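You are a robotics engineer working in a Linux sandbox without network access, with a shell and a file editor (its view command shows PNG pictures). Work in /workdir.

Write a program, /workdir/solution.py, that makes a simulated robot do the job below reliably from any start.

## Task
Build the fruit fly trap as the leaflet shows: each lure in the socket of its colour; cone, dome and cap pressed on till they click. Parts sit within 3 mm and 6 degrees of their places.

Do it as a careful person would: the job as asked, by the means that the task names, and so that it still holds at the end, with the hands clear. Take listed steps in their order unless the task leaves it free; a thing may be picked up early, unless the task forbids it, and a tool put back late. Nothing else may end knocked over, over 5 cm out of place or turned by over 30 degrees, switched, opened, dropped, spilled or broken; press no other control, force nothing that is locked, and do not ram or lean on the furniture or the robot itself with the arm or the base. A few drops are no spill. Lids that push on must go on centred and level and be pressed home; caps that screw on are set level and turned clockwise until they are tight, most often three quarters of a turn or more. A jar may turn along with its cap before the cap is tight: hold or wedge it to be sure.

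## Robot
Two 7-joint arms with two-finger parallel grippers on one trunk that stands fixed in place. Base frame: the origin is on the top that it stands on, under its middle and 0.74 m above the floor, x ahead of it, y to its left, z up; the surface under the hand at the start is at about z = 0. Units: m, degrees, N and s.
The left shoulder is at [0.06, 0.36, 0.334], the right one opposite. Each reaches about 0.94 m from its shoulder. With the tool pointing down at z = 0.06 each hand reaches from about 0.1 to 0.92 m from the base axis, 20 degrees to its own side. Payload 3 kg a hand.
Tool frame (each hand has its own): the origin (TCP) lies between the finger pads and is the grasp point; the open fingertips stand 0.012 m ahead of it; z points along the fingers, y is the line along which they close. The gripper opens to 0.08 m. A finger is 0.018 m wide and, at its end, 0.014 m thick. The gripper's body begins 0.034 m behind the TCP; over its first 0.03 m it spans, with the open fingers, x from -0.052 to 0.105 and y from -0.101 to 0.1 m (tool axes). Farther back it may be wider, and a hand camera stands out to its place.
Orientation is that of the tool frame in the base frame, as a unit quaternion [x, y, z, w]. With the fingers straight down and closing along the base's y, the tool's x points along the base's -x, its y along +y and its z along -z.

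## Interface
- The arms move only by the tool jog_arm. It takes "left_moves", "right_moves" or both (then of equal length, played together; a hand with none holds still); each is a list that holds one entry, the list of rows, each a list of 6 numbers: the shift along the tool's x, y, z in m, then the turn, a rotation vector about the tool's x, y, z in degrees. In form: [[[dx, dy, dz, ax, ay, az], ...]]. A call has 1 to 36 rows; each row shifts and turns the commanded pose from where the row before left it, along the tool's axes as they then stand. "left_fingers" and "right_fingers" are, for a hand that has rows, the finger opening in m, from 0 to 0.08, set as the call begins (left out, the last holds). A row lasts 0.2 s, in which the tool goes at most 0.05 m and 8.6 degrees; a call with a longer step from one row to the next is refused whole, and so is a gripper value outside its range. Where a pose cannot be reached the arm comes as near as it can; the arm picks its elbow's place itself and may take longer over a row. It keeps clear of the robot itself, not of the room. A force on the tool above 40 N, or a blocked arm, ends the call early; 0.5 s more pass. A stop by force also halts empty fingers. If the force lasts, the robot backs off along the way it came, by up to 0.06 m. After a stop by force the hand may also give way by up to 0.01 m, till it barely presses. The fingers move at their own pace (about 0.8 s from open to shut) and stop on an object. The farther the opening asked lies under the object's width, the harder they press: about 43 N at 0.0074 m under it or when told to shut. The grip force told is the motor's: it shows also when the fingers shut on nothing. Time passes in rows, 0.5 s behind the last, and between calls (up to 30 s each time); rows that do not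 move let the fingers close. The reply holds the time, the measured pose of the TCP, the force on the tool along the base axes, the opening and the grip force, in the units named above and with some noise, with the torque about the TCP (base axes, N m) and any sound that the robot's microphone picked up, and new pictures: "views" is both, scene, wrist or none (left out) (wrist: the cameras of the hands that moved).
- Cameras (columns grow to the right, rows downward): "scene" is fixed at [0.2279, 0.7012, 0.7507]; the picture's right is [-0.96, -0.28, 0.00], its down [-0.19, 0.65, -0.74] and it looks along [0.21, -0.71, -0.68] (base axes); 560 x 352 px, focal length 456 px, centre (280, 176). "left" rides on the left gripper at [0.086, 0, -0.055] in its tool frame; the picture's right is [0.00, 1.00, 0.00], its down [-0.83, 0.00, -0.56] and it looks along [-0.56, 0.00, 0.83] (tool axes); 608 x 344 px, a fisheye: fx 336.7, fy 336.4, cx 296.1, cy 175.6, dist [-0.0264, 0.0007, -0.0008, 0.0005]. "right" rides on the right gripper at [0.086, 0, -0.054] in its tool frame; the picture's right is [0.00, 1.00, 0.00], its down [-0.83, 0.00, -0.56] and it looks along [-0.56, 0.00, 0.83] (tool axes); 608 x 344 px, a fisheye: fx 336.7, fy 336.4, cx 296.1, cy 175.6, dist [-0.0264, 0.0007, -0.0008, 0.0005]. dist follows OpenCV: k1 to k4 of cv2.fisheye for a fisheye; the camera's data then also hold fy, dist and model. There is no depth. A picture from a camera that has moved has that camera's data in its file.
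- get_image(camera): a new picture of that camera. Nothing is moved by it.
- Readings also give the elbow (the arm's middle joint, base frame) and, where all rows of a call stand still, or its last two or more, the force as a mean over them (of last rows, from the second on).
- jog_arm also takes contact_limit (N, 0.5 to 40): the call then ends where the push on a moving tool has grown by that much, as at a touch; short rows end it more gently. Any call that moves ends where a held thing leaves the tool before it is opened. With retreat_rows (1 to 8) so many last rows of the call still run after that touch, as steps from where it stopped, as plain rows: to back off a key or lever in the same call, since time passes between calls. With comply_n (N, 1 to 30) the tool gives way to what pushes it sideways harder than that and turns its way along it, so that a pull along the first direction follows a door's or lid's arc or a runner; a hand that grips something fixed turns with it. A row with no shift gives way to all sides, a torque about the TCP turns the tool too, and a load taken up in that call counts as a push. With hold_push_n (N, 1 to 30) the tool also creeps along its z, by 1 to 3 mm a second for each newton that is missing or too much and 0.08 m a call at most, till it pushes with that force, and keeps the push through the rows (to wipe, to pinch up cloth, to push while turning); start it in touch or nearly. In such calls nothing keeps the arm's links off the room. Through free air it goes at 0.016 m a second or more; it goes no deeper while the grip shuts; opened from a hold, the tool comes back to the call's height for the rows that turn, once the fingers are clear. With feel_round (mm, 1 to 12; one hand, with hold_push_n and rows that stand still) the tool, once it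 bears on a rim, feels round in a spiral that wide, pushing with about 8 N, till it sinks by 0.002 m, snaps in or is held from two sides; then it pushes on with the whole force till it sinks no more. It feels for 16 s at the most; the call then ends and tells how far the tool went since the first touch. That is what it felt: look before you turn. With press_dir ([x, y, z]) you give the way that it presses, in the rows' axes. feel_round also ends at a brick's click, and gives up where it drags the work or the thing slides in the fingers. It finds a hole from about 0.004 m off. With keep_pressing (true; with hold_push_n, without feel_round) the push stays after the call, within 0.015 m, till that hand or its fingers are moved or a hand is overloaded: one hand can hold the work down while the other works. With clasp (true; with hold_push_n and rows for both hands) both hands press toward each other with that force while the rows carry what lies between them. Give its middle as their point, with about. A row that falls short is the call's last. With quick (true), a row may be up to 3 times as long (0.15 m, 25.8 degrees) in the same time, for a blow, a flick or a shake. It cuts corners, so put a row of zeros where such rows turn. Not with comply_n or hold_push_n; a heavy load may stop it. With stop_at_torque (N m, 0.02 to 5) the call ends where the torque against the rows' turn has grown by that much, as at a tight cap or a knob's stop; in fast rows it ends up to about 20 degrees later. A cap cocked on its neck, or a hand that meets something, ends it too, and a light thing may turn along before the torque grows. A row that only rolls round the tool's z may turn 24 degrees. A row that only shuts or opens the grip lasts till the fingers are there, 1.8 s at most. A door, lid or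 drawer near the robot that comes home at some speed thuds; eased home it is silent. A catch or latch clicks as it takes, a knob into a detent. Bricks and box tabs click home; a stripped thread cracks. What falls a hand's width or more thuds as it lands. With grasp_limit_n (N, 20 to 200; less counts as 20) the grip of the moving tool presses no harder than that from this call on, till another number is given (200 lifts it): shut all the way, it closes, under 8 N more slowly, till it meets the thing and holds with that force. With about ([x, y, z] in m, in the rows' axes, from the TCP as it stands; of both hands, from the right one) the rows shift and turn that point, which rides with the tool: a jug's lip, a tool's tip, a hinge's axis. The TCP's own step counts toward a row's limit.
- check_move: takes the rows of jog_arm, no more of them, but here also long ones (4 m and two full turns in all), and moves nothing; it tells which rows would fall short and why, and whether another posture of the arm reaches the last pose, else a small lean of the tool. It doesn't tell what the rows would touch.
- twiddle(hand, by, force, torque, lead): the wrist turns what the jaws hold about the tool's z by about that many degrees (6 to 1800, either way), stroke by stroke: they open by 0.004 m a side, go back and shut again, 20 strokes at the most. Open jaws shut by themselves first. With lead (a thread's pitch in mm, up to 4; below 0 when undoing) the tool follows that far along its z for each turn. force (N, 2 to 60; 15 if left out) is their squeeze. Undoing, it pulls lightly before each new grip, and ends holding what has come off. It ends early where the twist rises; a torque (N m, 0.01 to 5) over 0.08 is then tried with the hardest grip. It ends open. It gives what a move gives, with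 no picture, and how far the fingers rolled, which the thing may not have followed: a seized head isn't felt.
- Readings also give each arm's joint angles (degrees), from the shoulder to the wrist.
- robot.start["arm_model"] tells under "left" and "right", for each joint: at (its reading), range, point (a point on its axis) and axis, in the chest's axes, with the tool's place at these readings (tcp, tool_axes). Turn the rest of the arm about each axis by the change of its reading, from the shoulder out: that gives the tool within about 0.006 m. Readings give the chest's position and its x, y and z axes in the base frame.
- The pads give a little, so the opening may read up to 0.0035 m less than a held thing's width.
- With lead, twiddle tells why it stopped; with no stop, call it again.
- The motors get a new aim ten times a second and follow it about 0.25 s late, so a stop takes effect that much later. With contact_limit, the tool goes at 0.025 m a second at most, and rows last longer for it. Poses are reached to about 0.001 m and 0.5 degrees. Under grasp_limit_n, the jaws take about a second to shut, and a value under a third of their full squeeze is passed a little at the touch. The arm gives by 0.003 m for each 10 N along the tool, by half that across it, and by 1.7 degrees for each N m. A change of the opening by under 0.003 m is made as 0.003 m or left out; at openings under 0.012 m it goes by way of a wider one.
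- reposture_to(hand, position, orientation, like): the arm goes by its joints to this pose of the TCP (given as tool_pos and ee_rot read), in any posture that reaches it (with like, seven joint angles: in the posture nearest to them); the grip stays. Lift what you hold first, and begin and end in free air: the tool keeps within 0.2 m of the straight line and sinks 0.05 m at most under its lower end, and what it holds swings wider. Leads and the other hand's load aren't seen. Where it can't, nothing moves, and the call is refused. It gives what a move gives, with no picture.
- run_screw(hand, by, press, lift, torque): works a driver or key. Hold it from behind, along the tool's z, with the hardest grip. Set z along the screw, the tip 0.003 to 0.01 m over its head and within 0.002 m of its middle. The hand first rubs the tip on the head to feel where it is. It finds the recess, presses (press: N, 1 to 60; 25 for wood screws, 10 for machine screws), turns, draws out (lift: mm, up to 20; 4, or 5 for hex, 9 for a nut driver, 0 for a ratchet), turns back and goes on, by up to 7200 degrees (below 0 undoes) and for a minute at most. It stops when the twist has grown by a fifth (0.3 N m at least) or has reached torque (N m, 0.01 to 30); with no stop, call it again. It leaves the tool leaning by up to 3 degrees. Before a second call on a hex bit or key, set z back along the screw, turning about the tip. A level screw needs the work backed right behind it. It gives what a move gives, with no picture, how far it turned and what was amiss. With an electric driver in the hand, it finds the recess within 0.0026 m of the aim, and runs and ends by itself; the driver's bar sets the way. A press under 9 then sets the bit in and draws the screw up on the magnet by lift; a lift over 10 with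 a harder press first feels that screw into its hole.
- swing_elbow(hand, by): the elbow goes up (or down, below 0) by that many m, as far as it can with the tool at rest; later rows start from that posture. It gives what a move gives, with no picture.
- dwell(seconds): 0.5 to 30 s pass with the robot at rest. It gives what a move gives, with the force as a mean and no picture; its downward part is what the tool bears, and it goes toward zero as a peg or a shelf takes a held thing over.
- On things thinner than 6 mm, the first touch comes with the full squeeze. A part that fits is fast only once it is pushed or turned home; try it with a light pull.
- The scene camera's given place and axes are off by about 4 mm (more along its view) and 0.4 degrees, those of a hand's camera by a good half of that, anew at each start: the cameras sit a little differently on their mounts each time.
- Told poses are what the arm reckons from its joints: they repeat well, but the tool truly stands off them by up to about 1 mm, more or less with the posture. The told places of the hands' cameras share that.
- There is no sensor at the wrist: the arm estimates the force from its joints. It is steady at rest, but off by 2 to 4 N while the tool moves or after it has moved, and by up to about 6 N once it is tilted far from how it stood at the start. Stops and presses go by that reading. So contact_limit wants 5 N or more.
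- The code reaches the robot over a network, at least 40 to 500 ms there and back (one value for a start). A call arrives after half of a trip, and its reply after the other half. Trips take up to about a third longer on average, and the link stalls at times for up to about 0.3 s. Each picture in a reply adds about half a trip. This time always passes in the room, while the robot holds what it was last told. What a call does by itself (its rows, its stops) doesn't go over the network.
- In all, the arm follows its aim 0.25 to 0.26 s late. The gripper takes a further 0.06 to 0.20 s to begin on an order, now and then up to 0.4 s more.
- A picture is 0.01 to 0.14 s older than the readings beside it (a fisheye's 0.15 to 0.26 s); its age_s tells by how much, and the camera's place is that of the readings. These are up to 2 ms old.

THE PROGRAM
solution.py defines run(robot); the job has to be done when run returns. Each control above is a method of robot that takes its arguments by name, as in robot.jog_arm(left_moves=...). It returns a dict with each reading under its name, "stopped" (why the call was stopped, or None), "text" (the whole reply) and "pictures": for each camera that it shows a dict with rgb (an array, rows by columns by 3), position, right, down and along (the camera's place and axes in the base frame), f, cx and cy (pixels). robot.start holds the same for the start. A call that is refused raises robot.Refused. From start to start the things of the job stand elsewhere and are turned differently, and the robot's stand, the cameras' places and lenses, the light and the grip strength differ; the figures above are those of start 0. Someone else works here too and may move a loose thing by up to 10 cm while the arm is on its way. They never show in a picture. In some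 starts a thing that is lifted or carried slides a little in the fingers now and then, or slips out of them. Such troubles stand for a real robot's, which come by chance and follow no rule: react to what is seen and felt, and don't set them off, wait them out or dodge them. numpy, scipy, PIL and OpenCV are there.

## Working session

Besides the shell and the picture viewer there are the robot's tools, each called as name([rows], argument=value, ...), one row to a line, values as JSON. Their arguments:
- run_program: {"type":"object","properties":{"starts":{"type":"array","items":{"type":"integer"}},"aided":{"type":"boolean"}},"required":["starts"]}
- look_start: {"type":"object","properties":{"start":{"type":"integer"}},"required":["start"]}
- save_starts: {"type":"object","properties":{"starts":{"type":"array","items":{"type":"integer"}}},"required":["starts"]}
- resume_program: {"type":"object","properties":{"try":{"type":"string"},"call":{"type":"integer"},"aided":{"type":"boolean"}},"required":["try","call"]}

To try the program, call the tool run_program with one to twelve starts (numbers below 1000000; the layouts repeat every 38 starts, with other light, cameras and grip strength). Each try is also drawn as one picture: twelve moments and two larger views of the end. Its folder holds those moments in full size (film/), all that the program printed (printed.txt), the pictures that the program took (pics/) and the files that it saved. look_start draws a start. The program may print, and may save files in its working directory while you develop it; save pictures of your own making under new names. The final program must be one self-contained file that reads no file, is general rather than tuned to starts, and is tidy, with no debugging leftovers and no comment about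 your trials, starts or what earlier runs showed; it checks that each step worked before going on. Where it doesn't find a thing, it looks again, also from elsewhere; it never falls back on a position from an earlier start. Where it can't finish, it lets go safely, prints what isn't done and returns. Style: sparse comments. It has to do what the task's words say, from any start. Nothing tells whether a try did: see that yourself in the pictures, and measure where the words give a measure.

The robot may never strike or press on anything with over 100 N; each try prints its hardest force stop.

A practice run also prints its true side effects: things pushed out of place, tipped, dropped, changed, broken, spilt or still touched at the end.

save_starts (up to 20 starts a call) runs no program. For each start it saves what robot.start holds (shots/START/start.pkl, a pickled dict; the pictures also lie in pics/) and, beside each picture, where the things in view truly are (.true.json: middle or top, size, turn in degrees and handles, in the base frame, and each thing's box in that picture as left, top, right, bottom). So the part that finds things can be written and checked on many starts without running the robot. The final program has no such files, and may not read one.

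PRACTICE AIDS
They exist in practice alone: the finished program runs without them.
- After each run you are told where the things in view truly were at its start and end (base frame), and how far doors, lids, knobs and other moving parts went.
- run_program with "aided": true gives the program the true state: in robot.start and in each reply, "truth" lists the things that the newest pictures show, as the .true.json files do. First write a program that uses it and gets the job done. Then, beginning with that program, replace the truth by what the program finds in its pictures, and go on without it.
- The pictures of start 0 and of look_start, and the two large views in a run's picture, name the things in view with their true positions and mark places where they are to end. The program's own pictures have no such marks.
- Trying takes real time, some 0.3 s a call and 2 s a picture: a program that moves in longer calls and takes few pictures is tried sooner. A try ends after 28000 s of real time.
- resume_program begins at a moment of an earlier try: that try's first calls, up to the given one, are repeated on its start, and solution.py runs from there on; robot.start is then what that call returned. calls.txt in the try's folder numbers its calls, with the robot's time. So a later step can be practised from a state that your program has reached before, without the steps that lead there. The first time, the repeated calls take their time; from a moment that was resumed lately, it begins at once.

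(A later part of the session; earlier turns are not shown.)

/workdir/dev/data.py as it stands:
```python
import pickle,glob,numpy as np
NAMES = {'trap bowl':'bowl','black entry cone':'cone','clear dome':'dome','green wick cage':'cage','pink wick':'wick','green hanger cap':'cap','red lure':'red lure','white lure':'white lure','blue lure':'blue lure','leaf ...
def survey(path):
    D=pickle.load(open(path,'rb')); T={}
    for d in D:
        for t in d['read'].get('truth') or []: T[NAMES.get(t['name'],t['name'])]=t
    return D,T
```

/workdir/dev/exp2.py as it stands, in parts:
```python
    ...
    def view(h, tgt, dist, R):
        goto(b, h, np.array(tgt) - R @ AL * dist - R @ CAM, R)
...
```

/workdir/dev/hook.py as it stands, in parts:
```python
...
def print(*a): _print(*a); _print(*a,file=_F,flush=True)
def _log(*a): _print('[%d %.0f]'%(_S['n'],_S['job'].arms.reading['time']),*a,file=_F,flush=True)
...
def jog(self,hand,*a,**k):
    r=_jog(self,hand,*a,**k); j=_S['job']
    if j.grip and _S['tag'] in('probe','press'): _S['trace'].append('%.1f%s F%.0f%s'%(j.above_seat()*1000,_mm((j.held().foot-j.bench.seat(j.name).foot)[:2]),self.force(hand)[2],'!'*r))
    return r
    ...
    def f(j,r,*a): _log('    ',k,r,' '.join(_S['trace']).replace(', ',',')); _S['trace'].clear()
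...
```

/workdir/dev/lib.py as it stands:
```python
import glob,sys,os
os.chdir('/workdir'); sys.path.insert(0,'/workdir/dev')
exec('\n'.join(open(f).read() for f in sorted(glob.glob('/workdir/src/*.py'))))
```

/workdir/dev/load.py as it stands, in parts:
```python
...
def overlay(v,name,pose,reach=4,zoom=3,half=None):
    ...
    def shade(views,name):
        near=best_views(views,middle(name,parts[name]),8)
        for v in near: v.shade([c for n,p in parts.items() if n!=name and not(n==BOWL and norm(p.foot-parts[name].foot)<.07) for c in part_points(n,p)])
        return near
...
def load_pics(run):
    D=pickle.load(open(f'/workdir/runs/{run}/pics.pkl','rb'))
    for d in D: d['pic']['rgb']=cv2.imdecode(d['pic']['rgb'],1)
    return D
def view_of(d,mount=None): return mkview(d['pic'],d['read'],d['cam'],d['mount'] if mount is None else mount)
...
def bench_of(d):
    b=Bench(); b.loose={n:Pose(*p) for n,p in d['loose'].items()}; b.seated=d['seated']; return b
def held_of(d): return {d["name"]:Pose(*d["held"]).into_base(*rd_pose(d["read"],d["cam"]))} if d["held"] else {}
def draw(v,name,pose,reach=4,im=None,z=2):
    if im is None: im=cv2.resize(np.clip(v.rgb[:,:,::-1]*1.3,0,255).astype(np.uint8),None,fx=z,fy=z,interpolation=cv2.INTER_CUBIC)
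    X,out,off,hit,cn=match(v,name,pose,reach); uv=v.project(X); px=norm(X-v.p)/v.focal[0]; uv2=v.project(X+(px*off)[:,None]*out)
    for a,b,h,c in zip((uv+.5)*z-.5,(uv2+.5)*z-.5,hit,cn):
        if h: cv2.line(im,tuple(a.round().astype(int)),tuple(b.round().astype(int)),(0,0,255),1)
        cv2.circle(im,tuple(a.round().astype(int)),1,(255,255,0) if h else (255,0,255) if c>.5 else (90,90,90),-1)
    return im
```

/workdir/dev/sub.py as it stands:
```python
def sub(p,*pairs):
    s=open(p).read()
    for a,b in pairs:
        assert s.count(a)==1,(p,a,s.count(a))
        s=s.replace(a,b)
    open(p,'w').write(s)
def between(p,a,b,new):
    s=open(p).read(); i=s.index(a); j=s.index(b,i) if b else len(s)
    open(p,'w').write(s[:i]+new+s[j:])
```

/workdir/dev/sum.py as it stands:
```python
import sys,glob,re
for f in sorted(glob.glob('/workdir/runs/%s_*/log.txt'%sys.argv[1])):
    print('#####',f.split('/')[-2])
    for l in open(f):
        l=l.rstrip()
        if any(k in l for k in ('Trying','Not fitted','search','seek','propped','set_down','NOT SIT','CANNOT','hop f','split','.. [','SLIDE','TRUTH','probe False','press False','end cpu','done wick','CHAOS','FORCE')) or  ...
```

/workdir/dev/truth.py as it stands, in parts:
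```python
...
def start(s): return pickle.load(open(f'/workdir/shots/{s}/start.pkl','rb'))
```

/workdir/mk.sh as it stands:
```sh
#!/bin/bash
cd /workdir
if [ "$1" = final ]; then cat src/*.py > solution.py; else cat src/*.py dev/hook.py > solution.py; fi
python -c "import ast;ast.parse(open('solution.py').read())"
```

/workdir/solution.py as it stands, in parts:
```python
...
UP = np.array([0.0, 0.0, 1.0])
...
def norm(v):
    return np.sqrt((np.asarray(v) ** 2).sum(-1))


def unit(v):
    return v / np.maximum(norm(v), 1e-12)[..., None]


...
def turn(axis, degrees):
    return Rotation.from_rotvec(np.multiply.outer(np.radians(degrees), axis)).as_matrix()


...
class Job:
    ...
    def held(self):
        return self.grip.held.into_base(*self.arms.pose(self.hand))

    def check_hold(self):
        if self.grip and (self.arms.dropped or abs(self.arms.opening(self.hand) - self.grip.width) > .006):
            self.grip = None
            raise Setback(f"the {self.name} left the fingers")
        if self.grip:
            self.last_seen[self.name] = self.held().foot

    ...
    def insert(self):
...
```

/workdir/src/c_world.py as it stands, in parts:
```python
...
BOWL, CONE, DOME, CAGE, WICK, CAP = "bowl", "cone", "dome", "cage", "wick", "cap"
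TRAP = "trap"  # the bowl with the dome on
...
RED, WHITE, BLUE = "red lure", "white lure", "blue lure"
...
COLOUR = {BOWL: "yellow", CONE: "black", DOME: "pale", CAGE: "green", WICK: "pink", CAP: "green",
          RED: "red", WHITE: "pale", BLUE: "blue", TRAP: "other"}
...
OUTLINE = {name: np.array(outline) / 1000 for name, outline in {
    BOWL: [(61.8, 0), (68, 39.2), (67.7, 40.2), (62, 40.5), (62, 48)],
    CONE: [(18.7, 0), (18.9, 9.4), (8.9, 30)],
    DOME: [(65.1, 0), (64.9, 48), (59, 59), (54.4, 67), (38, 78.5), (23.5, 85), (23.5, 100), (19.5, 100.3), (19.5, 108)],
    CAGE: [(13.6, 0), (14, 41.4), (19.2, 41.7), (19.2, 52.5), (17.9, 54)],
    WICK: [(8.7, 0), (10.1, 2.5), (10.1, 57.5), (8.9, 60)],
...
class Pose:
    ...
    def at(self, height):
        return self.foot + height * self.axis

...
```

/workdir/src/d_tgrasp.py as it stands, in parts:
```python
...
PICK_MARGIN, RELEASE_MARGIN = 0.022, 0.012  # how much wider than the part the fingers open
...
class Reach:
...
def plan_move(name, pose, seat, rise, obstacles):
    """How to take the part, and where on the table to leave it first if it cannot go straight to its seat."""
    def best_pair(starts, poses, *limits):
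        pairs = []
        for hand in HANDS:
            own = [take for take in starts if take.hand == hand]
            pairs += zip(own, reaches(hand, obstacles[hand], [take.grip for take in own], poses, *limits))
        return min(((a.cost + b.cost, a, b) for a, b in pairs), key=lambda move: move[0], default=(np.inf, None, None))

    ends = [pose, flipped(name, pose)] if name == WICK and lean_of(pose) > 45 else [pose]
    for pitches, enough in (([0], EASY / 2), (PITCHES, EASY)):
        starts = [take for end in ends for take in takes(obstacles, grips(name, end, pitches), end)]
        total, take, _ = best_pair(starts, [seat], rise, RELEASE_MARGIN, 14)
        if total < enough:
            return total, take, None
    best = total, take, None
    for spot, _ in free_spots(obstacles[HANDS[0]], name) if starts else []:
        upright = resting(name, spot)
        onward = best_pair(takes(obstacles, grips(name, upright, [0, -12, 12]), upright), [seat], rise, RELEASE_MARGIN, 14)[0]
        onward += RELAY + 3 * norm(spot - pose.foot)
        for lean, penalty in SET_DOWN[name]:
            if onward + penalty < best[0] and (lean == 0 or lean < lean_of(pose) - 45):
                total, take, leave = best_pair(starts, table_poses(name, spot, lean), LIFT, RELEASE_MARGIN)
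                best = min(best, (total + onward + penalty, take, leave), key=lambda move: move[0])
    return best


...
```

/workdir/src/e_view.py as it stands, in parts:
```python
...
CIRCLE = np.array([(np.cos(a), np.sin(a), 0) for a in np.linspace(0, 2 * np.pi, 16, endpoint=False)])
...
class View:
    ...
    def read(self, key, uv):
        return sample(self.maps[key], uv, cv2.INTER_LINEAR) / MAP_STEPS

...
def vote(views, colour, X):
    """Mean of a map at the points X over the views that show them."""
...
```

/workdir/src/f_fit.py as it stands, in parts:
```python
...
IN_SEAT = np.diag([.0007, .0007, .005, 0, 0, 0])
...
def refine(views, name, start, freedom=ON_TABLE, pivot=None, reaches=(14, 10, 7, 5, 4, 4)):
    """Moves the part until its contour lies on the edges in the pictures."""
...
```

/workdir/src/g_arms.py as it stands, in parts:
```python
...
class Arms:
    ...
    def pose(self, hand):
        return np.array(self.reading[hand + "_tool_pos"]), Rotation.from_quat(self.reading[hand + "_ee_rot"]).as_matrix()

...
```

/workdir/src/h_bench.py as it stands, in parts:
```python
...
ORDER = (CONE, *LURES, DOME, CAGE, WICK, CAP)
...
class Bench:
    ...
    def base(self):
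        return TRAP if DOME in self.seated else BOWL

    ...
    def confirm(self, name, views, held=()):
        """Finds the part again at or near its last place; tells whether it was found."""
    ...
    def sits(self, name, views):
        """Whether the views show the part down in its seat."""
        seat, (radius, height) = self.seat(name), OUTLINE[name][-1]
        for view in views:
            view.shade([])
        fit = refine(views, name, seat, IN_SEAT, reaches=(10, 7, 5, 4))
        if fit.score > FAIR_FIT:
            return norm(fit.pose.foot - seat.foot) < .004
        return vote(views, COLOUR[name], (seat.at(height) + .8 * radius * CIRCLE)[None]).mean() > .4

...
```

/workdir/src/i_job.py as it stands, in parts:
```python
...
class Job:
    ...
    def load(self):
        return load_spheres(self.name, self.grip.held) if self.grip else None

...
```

```bash
cd /workdir; python dev/sum.py 022
```

```text
##### 022_start26
[34 75]    TRUTH moved cone [0.179, 0.061, 0.015] [0.238, 0.044, 0.015] 0
[35 78]    seek cone 1 0.78 [0.238 0.046 0.   ] [0. 0. 1.] err [0.1, 1.8, 0.0] tilt 0/0.0
[205 359]   done wick [([0.406, 0.319, 0.14], 0, [0.11, 0.17]), ([0.405, 0.321, 0.024], 0, [0.0, 0.048])]
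[236 408] end cpu 27
##### 022_start27
[109 212]    split hop 1
[110 214]    split hop 1
[111 216]    split hop 1
[143 267]    SLIDE dome press after 15.2 s [3.0, -0.6, 0.7] w 0.0481
[193 348]   done wick [([0.413, 0.517, 0.14], 0, [0.11, 0.17]), ([0.412, 0.516, 0.024], 0, [0.0, 0.048])]
[225 398] end cpu 36
##### 022_start28
[169 295]      probe False 51.9[0.2,0.3] F-1 48.1[-0.1,0.5] F-0 44.6[-0.1,-0.1] F-1 39.3[0.1,-0.3] F0! 52.2[0.4,-0.4] F-2
[179 307]      probe False 51.3[0.7,-0.6] F-1 48.2[0.0,-0.1] F0 45.2[0.0,-0.3] F0 39.9[0.2,-0.4] F-0! 51.9[-0.6,0.0] F-0
[184 313]      probe False 51.7[1.5,0.1] F-2 48.9[1.5,0.0] F-1 44.7[1.5,-0.1] F-1 39.8[1.8,-0.6] F-1! 51.7[1.7,-0.3] F-2
[216 370]   NOT SITTING wick 0.83
Trying again: the wick does not sit in its place.
[216 370] search wick
[220 378]    seek wick 2 0.12 [0.456 0.162 0.01 ] [ 0.1  -0.99  0.  ] err [140.3, 111.1, -129.9] tilt 0/90.0
[222 382]    seek wick 3 0.08 [0.415 0.168 0.01 ] [ 0.9  -0.43  0.  ] err [122.8, 134.1, -129.9] tilt 0/90.0
[254 431] end cpu 32
##### 022_start29
[173 364]      probe False 52.1[-0.2,-0.1] F1 48.4[-0.2,-0.1] F0 44.6[-0.1,-0.2] F-1 39.1[-0.3,-0.2] F0! 52.2[-0.3,0.0] F-4
[184 381]      probe False 52.8[-0.1,-0.0] F1 47.9[0.1,-0.0] F0 44.5[0.2,0.1] F2 39.6[0.1,-0.1] F0! 52.3[0.0,0.1] F-2
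[189 389]      probe False 52.0[1.4,-0.1] F-2 47.6[1.5,-0.3] F1 45.9[2.4,0.2] F0 40.1[1.0,0.1] F-1! 52.2[1.5,0.3] F-1
[219 448]   done wick [([0.37, 0.046, 0.14], 0, [0.11, 0.17]), ([0.368, 0.047, 0.024], 0, [0.0, 0.048])]
[250 508] end cpu 32
##### 022_start30
[33 59]    TRUTH moved dome [0.38, -0.126, 0.054] [0.46, -0.153, 0.054] 0
[127 228]    seek dome 1 0.32 [ 0.419 -0.101  0.066] [ 0.55 -0.84 -0.02] err [-11.9, 7.1, 10.8] tilt 0/91.0
[127 228]   confirm dome False 0.13 [ 0.3795 -0.1249  0.    ] err [-80.5, 28.1, 0.0] tilt 0/0.0
[127 228] search dome
[132 237]    seek dome 2 0.78 [ 0.459 -0.154  0.   ] [0. 0. 1.] err [-1.1, -1.4, 0.0] tilt 0/0.0
[165 289]    .. ['stopped in row 4 (left hand): the held thing left the tool; the commanded pose is now the measured one']
Trying again: the cage left the fingers.
[165 289] search cage
[170 297]    seek cage 2 0.90 [ 0.204 -0.174  0.   ] [0. 0. 1.] err [-0.0, -1.3, 0.0] tilt 0/0.0
[206 351]    SLIDE wick aim after 3.1 s [-0.9, 0.0, 4.6] w 0.0168
[214 359]      probe False 59.4[-0.4,-0.8] F1 56.2[0.5,0.4] F2 53.6[0.2,0.2] F2 53.6[0.2,0.1] F-0! 60.2[0.4,0.2] F1
[224 369]      probe False 60.1[-0.3,0.0] F0 56.0[-0.3,0.3] F1 53.6[0.4,-0.4] F0 52.0[0.2,-0.4] F1! 59.8[1.0,-0.9] F-0
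[232 383]   NOT SITTING wick 0.67
Trying again: the wick does not sit in its place.
[232 383] search wick
[236 390]    seek wick 2 0.11 [0.615 0.223 0.01 ] [-0.42  0.91  0.  ] err [169.8, 76.0, -129.9] tilt 0/90.0
[238 394]    seek wick 3 0.06 [0.614 0.223 0.01 ] [-0.41  0.91  0.  ] err [169.4, 75.8, -129.9] tilt 0/90.0
[268 445] end cpu 37
##### 022_start31
[124 238]   NOT SITTING blue lure 0.48
Trying again: the blue lure does not sit in its place.
[124 238] search blue lure
[129 247]    seek blue lure 2 0.00 [0. 0. 0.] [0. 0. 1.] err [-331.0, 127.0, -4.0] tilt 0/0.0
[131 250]    seek blue lure 3 0.00 [0. 0. 0.] [0. 0. 1.] err [-331.0, 127.0, -4.0] tilt 0/0.0
[133 256]    seek blue lure 4 0.00 [0. 0. 0.] [0. 0. 1.] err [-331.0, 127.0, -4.0] tilt 0/0.0
Trying again: the left arm found no way.
[144 281] set_down [0.36 0.38 0.  ] [0. 0. 1.]
Trying again: the left arm found no way.
[144 281] set_down [0.36 0.38 0.  ] [0. 0. 1.]
[145 313]    split hop 1
[146 315]    split hop 1
[147 317]    split hop 1
[200 402]      probe False 52.0[-0.6,0.1] F2 48.2[-0.1,-0.3] F2 45.2[0.2,-0.1] F2 39.1[0.3,0.0] F1! 52.3[0.3,-0.2] F-1
[237 464]   done wick [([0.355, -0.098, 0.14], 0, [0.11, 0.17]), ([0.355, -0.096, 0.024], 0, [0.0, 0.048])]
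[268 516] end cpu 70
##### 022_start32
[190 327]   done wick [([0.214, 0.045, 0.14], 0, [0.11, 0.17]), ([0.215, 0.044, 0.024], 0, [0.0, 0.048])]
[220 375] end cpu 21
##### 022_start33
[52 116]      probe False 20.7[0.3,-0.5] F-0 16.9[-0.5,0.6] F-1 14.3[0.3,-0.3] F0 9.2[0.1,-0.0] F1! 21.6[-0.0,0.2] F-2
[67 134]    TRUTH moved bowl [0.217, -0.04, 0.024] [0.218, -0.045, 0.024] 0
[108 201]      probe False 31.6[0.6,-0.0] F-2 26.8[-0.4,0.2] F-2 24.1[0.4,-0.5] F-2 16.1[0.3,-0.2] F-1! 31.5[0.0,0.6] F-3
[183 337]    split hop 1
[184 339]    split hop 1
[185 340]    split hop 1
[220 399]   NOT SITTING wick 0.54
Trying again: the wick does not sit in its place.
[220 399] search wick
[225 411]    seek wick 2 0.06 [0.298 0.123 0.01 ] [-0.92  0.4   0.  ] err [49.9, 179.6, -129.9] tilt 0/90.0
[228 416]    seek wick 3 0.00 [0. 0. 0.] [0. 0. 1.] err [-221.0, 45.0, -110.0] tilt 0/0.0
[259 468] end cpu 51
##### 022_start34
[59 117] === pick red lure left pitch -48 cost 4.2 lean 89 at [0.158 0.449 0.008]
[68 134] set_down [0.4  0.38 0.  ] [0. 0. 1.]
[136 252]      probe False 31.9[-0.4,0.5] F3 26.8[-0.1,-0.5] F2 24.2[0.1,0.7] F2 16.6[0.3,0.8] F1! 31.2[0.4,0.5] F-0
[225 397]   done wick [([0.376, 0.119, 0.14], 0, [0.11, 0.17]), ([0.376, 0.12, 0.024], 0, [0.0, 0.048])]
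[236 418]    SLIDE cap aim after 1.9 s [15.3, -36.8, 203.1] w 0.0051
[236 418]    .. ['heard: thud', 'stopped (right hand): the held thing left the tool; the commanded pose is now the measured one']
[236 418]    hop failed 2
Trying again: the cap left the fingers.
[236 418] search cap
[241 426]    seek cap 2 0.88 [0.229 0.186 0.024] [-0.14 -0.99  0.  ] err [-0.3, 0.8, 0.4] tilt 90/90.0
[241 426] === pick cap left pitch -96 cost 9.8 lean 90 at [0.226 0.168 0.024]
[247 443]    seek cap 1 0.51 [0.226 0.184 0.047] [ 0.2  -0.58 -0.79] err [7.1, 10.3, 0.3] tilt 90/142.0
[254 453] set_down [ 0.304 -0.091  0.024] [ 0.87 -0.5   0.  ]
[255 455]    split hop 1
[256 457]    split hop 1
[257 458]    split hop 1
[264 469]    seek cap 1 0.84 [ 0.304 -0.088  0.024] [ 0.87 -0.5   0.  ] err [2.9, -0.4, 0.4] tilt 90/90.0
[264 469] === pick cap right pitch -36 cost 4.4 lean 90 at [ 0.32  -0.097  0.024]
[269 482]    seek cap 1 0.83 [ 0.302 -0.087  0.024] [ 0.86 -0.51  0.  ] err [0.0, 0.5, 0.4] tilt 90/90.0
[278 497]    seek trap 1 0.00 [0. 0. 0.] [0. 0. 1.] err [-376.0, -120.0, 0.0] tilt 0/0.0
[285 506]      probe False 39.5[0.1,-0.1] F0 36.7[0.4,0.0] F-0 32.9[-0.5,-0.7] F-0 21.2[-0.4,-0.0] F1! 40.1[-0.8,-0.4] F-1
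[289 511]    seek trap 1 0.00 [0. 0. 0.] [0. 0. 1.] err [-376.0, -120.0, 0.0] tilt 0/0.0
[296 521]      probe False 40.0[-0.0,0.2] F1 35.6[0.4,0.2] F1 33.7[-0.6,-0.4] F1 20.5[-0.1,-0.3] F2! 40.0[0.1,-1.3] F0
[301 529]      probe False 39.8[1.2,0.5] F0 36.6[1.6,-0.2] F-0 33.0[1.4,0.4] F-0 19.7[2.2,0.2] F-0! 40.1[1.4,0.4] F-2
[306 536]      probe False 40.0[1.2,1.1] F-2 35.9[0.9,1.6] F-1 33.4[0.2,1.1] F-0 20.6[1.0,1.2] F0! 39.3[-0.0,1.2] F-2
[311 544]      probe False 40.4[-0.1,1.1] F-2 36.0[-1.4,1.5] F-1 33.4[-0.2,1.0] F-1 20.4[0.1,1.3] F-0! 40.4[-0.9,1.6] F-1
[316 551]      probe False 40.3[-1.2,-0.2] F-1 35.6[-1.1,-0.1] F0 33.3[-2.0,-0.5] F1 20.5[-0.6,-0.3] F1! 39.6[-1.5,-0.3] F0
[321 559]      probe False 41.1[-0.9,-1.0] F1 35.6[-0.8,-1.1] F1 33.4[-0.5,-1.2] F1 19.3[0.9,-1.7] F1! 40.5[-0.2,-1.5] F-1
[339 587] end cpu 36
##### 022_start35
[153 284]    TRUTH moved cage [0.539, -0.006, 0.027] [0.512, 0.054, 0.027] 0
[154 287]    seek cage 1 0.77 [0.51  0.057 0.   ] [0. 0. 1.] err [-1.0, 0.3, 0.0] tilt 0/0.0
[198 364]   done wick [([0.16, 0.075, 0.14], 0, [0.11, 0.17]), ([0.16, 0.074, 0.024], 0, [0.0, 0.048])]
[211 388]    SLIDE cap aim after 2.9 s [-54.5, -12.2, 163.2] w 0.0
[211 388]    .. ['heard: thud', 'stopped (right hand): the held thing left the tool; the commanded pose is now the measured one']
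[211 388]    hop failed 2
Trying again: the cap left the fingers.
[211 388] search cap
[216 398]    seek cap 2 0.74 [0.316 0.135 0.041] [-0.72  0.23 -0.66] err [-0.2, -0.9, 1.1] tilt 139/131.0
[216 398] === pick cap right pitch 132 cost 0.2 lean 131 at [0.303 0.139 0.029]
[218 412]    seek cap 1 0.69 [0.307 0.133 0.047] [-0.51  0.34 -0.79] err [-3.8, 0.8, 3.3] tilt 139/142.0
[218 412] === pick cap right pitch -120 cost 2.0 lean 142 at [0.297 0.139 0.032]
[220 424]    seek cap 1 0.91 [0.312 0.133 0.047] [-0.55  0.27 -0.79] err [0.6, -1.6, 3.3] tilt 139/142.0
[226 433] set_down [0.338 0.2   0.024] [-1.  0.  0.]
[227 434]    SLIDE cap set_down after 1.5 s [23.7, -15.1, 52.4] w 0.0068
[227 434]    .. ['stopped (right hand): the held thing left the tool; the commanded pose is now the measured one']
[227 434]    hop failed 2
Trying again: the cap left the fingers.
[227 434] search cap
[232 444]    seek cap 2 0.81 [0.333 0.094 0.024] [-0.72  0.69  0.  ] err [-1.1, -1.4, 0.4] tilt 90/90.0
[232 444] === pick cap right pitch 84 cost 0.7 lean 90 at [0.319 0.107 0.024]
[234 456]    seek cap 1 0.78 [0.334 0.096 0.024] [-0.74  0.67  0.  ] err [-0.5, -0.1, 0.4] tilt 90/90.0
[241 467] set_down [ 0.387 -0.002  0.01 ] [-0.39  0.11  0.91]
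[249 480]    seek cap 1 0.82 [ 0.397 -0.006  0.   ] [0. 0. 1.] err [-0.9, 0.2, 0.5] tilt 0/0.0
[258 496]    .. ['stopped in row 4 (right hand): the held thing left the tool; the commanded pose is now the measured one']
Trying again: the cap left the fingers.
[258 496] search cap
[264 505]    seek cap 2 0.89 [ 0.401 -0.013  0.   ] [0. 0. 1.] err [-0.6, -1.5, 0.5] tilt 0/0.0
[294 555] end cpu 60
```

```bash
cd /workdir; sed -n '/^\[264 /,$p' runs/022_start34/log.txt | grep -v "probe False" | cut -c1-220; sed -n '/^\[133 /,/^\[165 /p' runs/022_start31/log.txt | cut -c1-200; cat > /tmp/a.py <<'EOF'
exec(open('/workdir/dev/load.py').read())
ims=[]
for run,n,name in [('022_start28',216,WICK),('022_start30',232,WICK),('022_start33',220,WICK),('021_start18',235,WICK),('022_start31',124,BLUE)]:
    d=[d for d in load_pics(run) if d['n']==n][0]; v=view_of(d); B=bench_of(d); B.confirm(B.base(),[v]); v.shade([])
    seat=B.seat(name); f=refine([v],name,seat,IN_SEAT,reaches=(10,7,5,4)); print(run,f.score,f.pose.foot-seat.foot, vote([v],COLOUR[name],(seat.at(OUTLINE[name][-1,1])+.8*OUTLINE[name][-1,0]*CIRCLE)[None]).mean())
    ims.append(overlay(v,name,f.pose))
d=[d for d in load_pics('022_start34') if d['n']==278][0]; v=view_of(d); B=bench_of(d); H=held_of(d); v.shade([]); im=draw(v,CAP,H[CAP]); B.shade([v],TRAP,list(H.items())); im=draw(v,TRAP,B.loose[TRAP],im=im)
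top=np.hstack(ims); im=cv2.copyMakeBorder(im,0,0,0,1500-im.shape[1],0); cv2.imwrite('/tmp/m1.png',np.vstack([top,im]))
EOF
python /tmp/a.py
```

```text
[264 469]    seek cap 1 0.84 [ 0.304 -0.088  0.024] [ 0.87 -0.5   0.  ] err [2.9, -0.4, 0.4] tilt 90/90.0
[264 469]   confirm cap True 0.24 [ 0.3042 -0.088   0.0244] err [2.8, -0.3, 0.4] tilt 90/90.0
[264 469] === pick cap right pitch -36 cost 4.4 lean 90 at [ 0.32  -0.097  0.024]
[269 482]    seek cap 1 0.83 [ 0.302 -0.087  0.024] [ 0.86 -0.51  0.  ] err [0.0, 0.5, 0.4] tilt 90/90.0
[269 482]   confirm cap True 0.18 [ 0.3016 -0.0869  0.0244] err [0.0, 0.4, 0.4] tilt 90/90.0
[278 497]   held w 48.1 err [-0.7, -0.4, -1.1] tilt 1/0.2 | seen 0.52 d [-0.1, 1.3, 2.1] 1.8 err [-0.4, 0.2, 0.9] tilt 1/1.6
[278 497]    seek trap 1 0.00 [0. 0. 0.] [0. 0. 1.] err [-376.0, -120.0, 0.0] tilt 0/0.0
[278 497]   confirm trap True 0.56 [0.3728 0.1245 0.    ] err [-3.2, 4.5, 0.0] tilt 0/0.0
[289 511]   held w 48.1 err [-0.3, -0.5, 1.2] tilt 1/0.0 | seen 0.65 d [0.0, 0.3, -0.1] 0.5 err [-0.0, -0.3, 1.2] tilt 1/0.5
[289 511]    seek trap 1 0.00 [0. 0. 0.] [0. 0. 1.] err [-376.0, -120.0, 0.0] tilt 0/0.0
[289 511]   confirm trap True 0.57 [0.3717 0.1227 0.    ] err [-4.3, 2.7, 0.0] tilt 0/0.0
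[325 567]      probe True 40.0[0.8,-1.7] F-0 35.9[0.8,-1.5] F0 33.5[0.4,-0.5] F0 6.3[1.9,-1.1] F1!
[334 578]      press True 6.3[1.5,-1.5] F4 3.2[1.1,-0.9] F1 2.7[1.1,-0.9] F2 2.4[1.3,-1.0] F6 2.1[1.4,-1.0] F9 1.7[1.3,-0.9] F12 1.6[1.3,-0.9] F14 0.5[2.0,-1.6] F17 0.7[1.6,-1.4] F4
[337 582]   confirm trap True 0.68 [0.3722 0.1216 0.    ] err [-1.8, 0.6, 0.0] tilt 0/0.0
[337 582]   done cap [([0.374, 0.121, 0.168], 0, [0.14, 0.196]), ([0.374, 0.121, 0.024], 0, [0.0, 0.048])]
[339 587] end cpu 36
[133 256]    seek blue lure 4 0.00 [0. 0. 0.] [0. 0. 1.] err [-331.0, 127.0, -4.0] tilt 0/0.0
[133 256]   confirm bowl True 0.86 [ 0.355  -0.0954  0.    ] err [-1.0, -0.4, 0.0] tilt 0/0.0 yaw 0.4
[133 256] === pick dome left pitch 24 cost 2.2 lean 0 at [ 0.009 -0.188  0.054]
[138 272]   confirm dome True 0.90 [ 0.0088 -0.1881  0.    ] err [-0.2, 0.9, 0.0] tilt 0/0.0
Trying again: the left arm found no way.
[144 281] set_down [0.36 0.38 0.  ] [0. 0. 1.]
Trying again: the left arm found no way.
[144 281] set_down [0.36 0.38 0.  ] [0. 0. 1.]
[145 313]    split hop 1
[146 315]    split hop 1
[147 317]    split hop 1
[150 322]   held w 46.8 err [0.8, -0.8, 0.4] tilt 1/0.3 | seen 0.84 d [1.0, -0.3, 0.0] 0.5 err [1.3, -0.8, 0.4] tilt 1/0.5
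[155 331]   confirm dome True 0.95 [0.3601 0.38   0.    ] err [0.1, -1.0, 0.0] tilt 0/0.0
[155 331] === pick dome right pitch 0 cost 0.3 lean 0 at [0.36  0.38  0.054]
[159 342]   confirm dome True 0.86 [0.3599 0.3806 0.    ] err [-0.1, -0.4, 0.0] tilt 0/0.0
[167 356]   held w 46.8 err [0.3, -0.4, -0.3] tilt 0/0.2 | seen 0.48 d [-0.1, -0.4, 0.0] 0.2 err [0.2, -0.7, -0.3] tilt 0/0.4
[167 356]   confirm bowl True 0.75 [ 0.3557 -0.0957  0.    ] err [-0.3, -0.7, 0.0] tilt 0/0.0 yaw 0.4
[173 364]      probe True 17.8[-0.2,-0.4] F2 13.9[-0.1,-0.6] F2 11.0[0.1,0.8] F2 1.5[0.2,-0.1] F6
[179 372]      press True 1.4[0.6,-0.0] F8 1.3[0.7,-0.3] F13 1.2[1.0,0.2] F15 0.9[0.9,0.4] F20 0.1[0.7,0.1] F21 0.4[0.5,-0.3] F6
[182 377]   confirm trap True 0.77 [ 0.3558 -0.0962  0.    ] err [-0.2, -0.2, -0.0] tilt 0/0.0
[182 377]   done dome [([0.356, -0.096, 0.094], 0, [0.04, 0.148]), ([0.356, -0.096, 0.024], 0, [0.0, 0.048])]
[182 377] === pick cage right pitch 0 cost 0.2 lean 0 at [ 0.482 -0.408  0.027]
[184 380]   confirm cage True 0.80 [ 0.4825 -0.4091  0.    ] err [-0.5, -2.1, 0.0] tilt 0/0.0
[193 394]   held w 36.9 err [0.6, -2.0, 0.3] tilt 1/0.2 | seen 0.80 d [-0.6, 1.0, 0.0] 1.1 err [0.4, -1.3, 0.3] tilt 1/1.1
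[193 394]   confirm trap True 0.81 [ 0.3556 -0.0961  0.    ] err [-0.4, -0.1, -0.0] tilt 0/0.0
[200 402]      probe False 52.0[-0.6,0.1] F2 48.2[-0.1,-0.3] F2 45.2[0.2,-0.1] F2 39.1[0.3,0.0] F1! 52.3[0.3,-0.2] F-1
[204 408]   held w 36.7 err [1.7, -0.1, 0.3] tilt 0/0.1 | seen 0.77 d [-1.0, 0.7, 0.0] 0.6 err [0.9, 0.7, 0.4] tilt 0/0.7
[204 408]   confirm trap True 0.81 [ 0.3553 -0.095   0.    ] err [-0.7, 1.0, -0.0] tilt 0/0.0
[210 419]      probe True 51.8[-0.4,-0.1] F2 48.0[-0.1,0.2] F2 44.9[0.2,0.1] F2 6.6[0.1,-0.3] F1
[211 420]      press True 6.7[0.1,-0.3] F1
[214 424]   confirm trap True 0.80 [ 0.3542 -0.0958  0.    ] err [-0.8, 0.2, 0.0] tilt 0/0.0
[214 424]   done cage [([0.354, -0.097, 0.133], 0, [0.106, 0.16]), ([0.355, -0.096, 0.024], 0, [0.0, 0.048])]
[214 424] === pick wick left pitch 12 cost 0.8 lean 0 at [ 0.121 -0.076  0.03 ]
[218 434]   confirm wick True 0.83 [ 0.1215 -0.0755  0.    ] err [0.5, 0.5, 0.0] tilt 0/0.0
[227 447]   held w 16.9 err [0.2, 1.3, 0.1] tilt 1/0.0 | seen 0.55 d [0.1, 0.0, 0.0] 0.0 err [0.3, 1.3, 0.1] tilt 1/0.0
[227 447]   confirm trap True 0.84 [ 0.3554 -0.0966  0.    ] err [0.4, -0.6, 0.0] tilt 0/0.0
[233 459]      probe True 59.9[0.4,-0.2] F0 55.9[-0.5,-0.1] F-0 52.8[0.5,-0.2] F-1 10.0[0.7,0.1] F0
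[234 460]      press True 10.0[0.7,0.1] F0
[237 464]   confirm trap True 0.90 [ 0.355  -0.0963  0.    ] err [0.0, -0.3, 0.0] tilt 0/0.0
[237 464]   done wick [([0.355, -0.098, 0.14], 0, [0.11, 0.17]), ([0.355, -0.096, 0.024], 0, [0.0, 0.048])]
[237 464] === pick cap left pitch 0 cost 0.4 lean 0 at [0.22  0.004 0.018]
[240 471]   confirm cap True 0.86 [0.2194 0.0031 0.    ] err [-0.6, -0.9, 0.5] tilt 0/0.0
[249 485]   held w 47.3 err [-2.9, -0.1, -0.7] tilt 0/0.1 | seen 0.68 d [0.4, -0.3, -0.0] 0.7 err [-2.9, -0.4, -0.7] tilt 0/0.8
[249 485]   confirm trap True 0.84 [ 0.3538 -0.0964  0.    ] err [-1.2, -0.4, 0.0] tilt 0/0.0
[255 496]      probe True 39.8[0.1,0.9] F1 36.2[-0.7,-0.7] F0 32.7[0.2,0.1] F0 0.9[0.1,0.7] F2
[263 506]      press True 0.8[0.2,0.6] F4 0.6[0.3,0.4] F9 0.5[0.3,0.4] F10 0.1[0.2,0.1] F12 -0.0[0.4,0.0] F17 -0.1[0.2,-0.1] F19 -0.9[0.9,-0.5] F21 -0.9[0.8,-0.4] F7
[266 511]   confirm trap True 0.84 [ 0.3555 -0.0966  0.    ] err [-0.5, -0.6, 0.0] tilt 0/0.0
[266 511]   done cap [([0.356, -0.096, 0.168], 0, [0.14, 0.196]), ([0.356, -0.096, 0.024], 0, [0.0, 0.048])]
[268 516] end cpu 70
022_start28 0.8341733662160596 [0.00067948 0.00120085 0.00662601] 0.7417649489182693
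022_start30 0.672057797557753 [0.00116108 0.00102141 0.0043394 ] 0.7559438852163461
022_start33 0.542834474555329 [ 0.0002515  -0.0008294   0.00395349] 0.7641836313100961
021_start18 0.8481692341158323 [0.00106933 0.00059042 0.00648629] 0.7644888070913461
022_start31 0.4789826808358059 [-0.00020951 -0.00032519  0.00482955] 0.7684560922475961
```

View /tmp/m1.png

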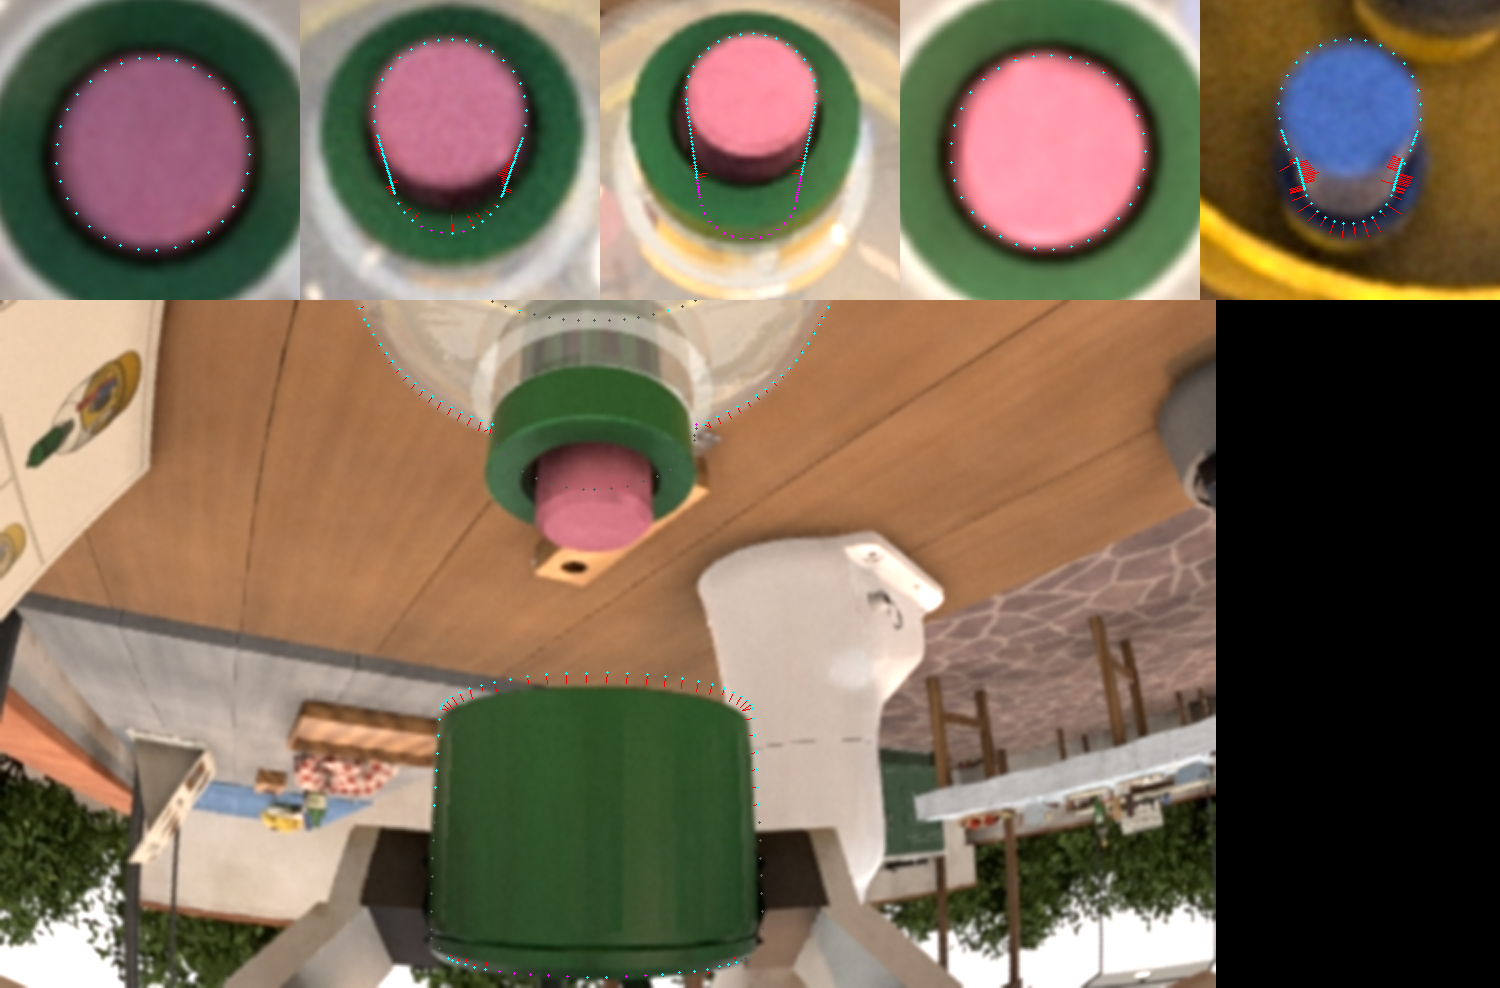

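```bash
cd /workdir; cat > /tmp/e7.py <<'EOF'
import sys; sys.path.insert(0,'/workdir/dev')
from sub import *
sub('src/h_bench.py',("            return norm(fit.pose.foot - seat.foot) < .004\n",
"            rays = unit(seat.at(height) - [view.p for view in views])\n            return norm(np.cross(rays, fit.pose.foot - seat.foot)).max() < .004\n"))
sub('src/d_tgrasp.py',("        total, take, _ = best_pair(starts, [seat], rise, RELEASE_MARGIN, 14)\n",
"        seeing = [take for take in starts if take.grip.held.axis[0] > -.45]  # tipped further, the camera misses the seat\n        total, take, _ = best_pair(seeing, [seat], rise, RELEASE_MARGIN, 14)\n"))
sub('mk.sh',("else cat src/*.py dev/hook.py > solution.py; fi","elif [ \"$1\" = chaos ]; then cat src/*.py dev/hook.py dev/chaos.py > solution.py; else cat src/*.py dev/hook.py > solution.py; fi"))
EOF
python /tmp/e7.py; cat > dev/chaos.py <<'EOF'


# ---- practice only: let parts fall over the bowl to exercise the recovery
_aim=Job.aim
def aim(self):
    if 'rng' not in _S:
        _S['rng']=r=np.random.default_rng(int(abs(self.arms.robot.start['pictures']['scene']['position'][0])*1e6))
        _S['victims']=[ORDER[i] for i in r.choice(8,2,replace=False)]
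    _aim(self)
    if self.name in _S['victims']:
        r=_S['rng']; _S['victims'].remove(self.name)
        d=turn(UP,r.uniform(0,360))[:,0]*r.uniform(0,.06)+UP*r.uniform(.01,.04)
        self.arms.jog(self.hand,UP*d[2]); self.arms.jog(self.hand,d*[1,1,0])
        _log('CHAOS',self.name,d.round(3))
        self.arms.jog(self.hand,rest=3,fingers=self.grip.width+.008); self.arms.dropped=True; self.check_hold()
Job.aim=aim
EOF
./mk.sh chaos
```

```text
(no output)
```

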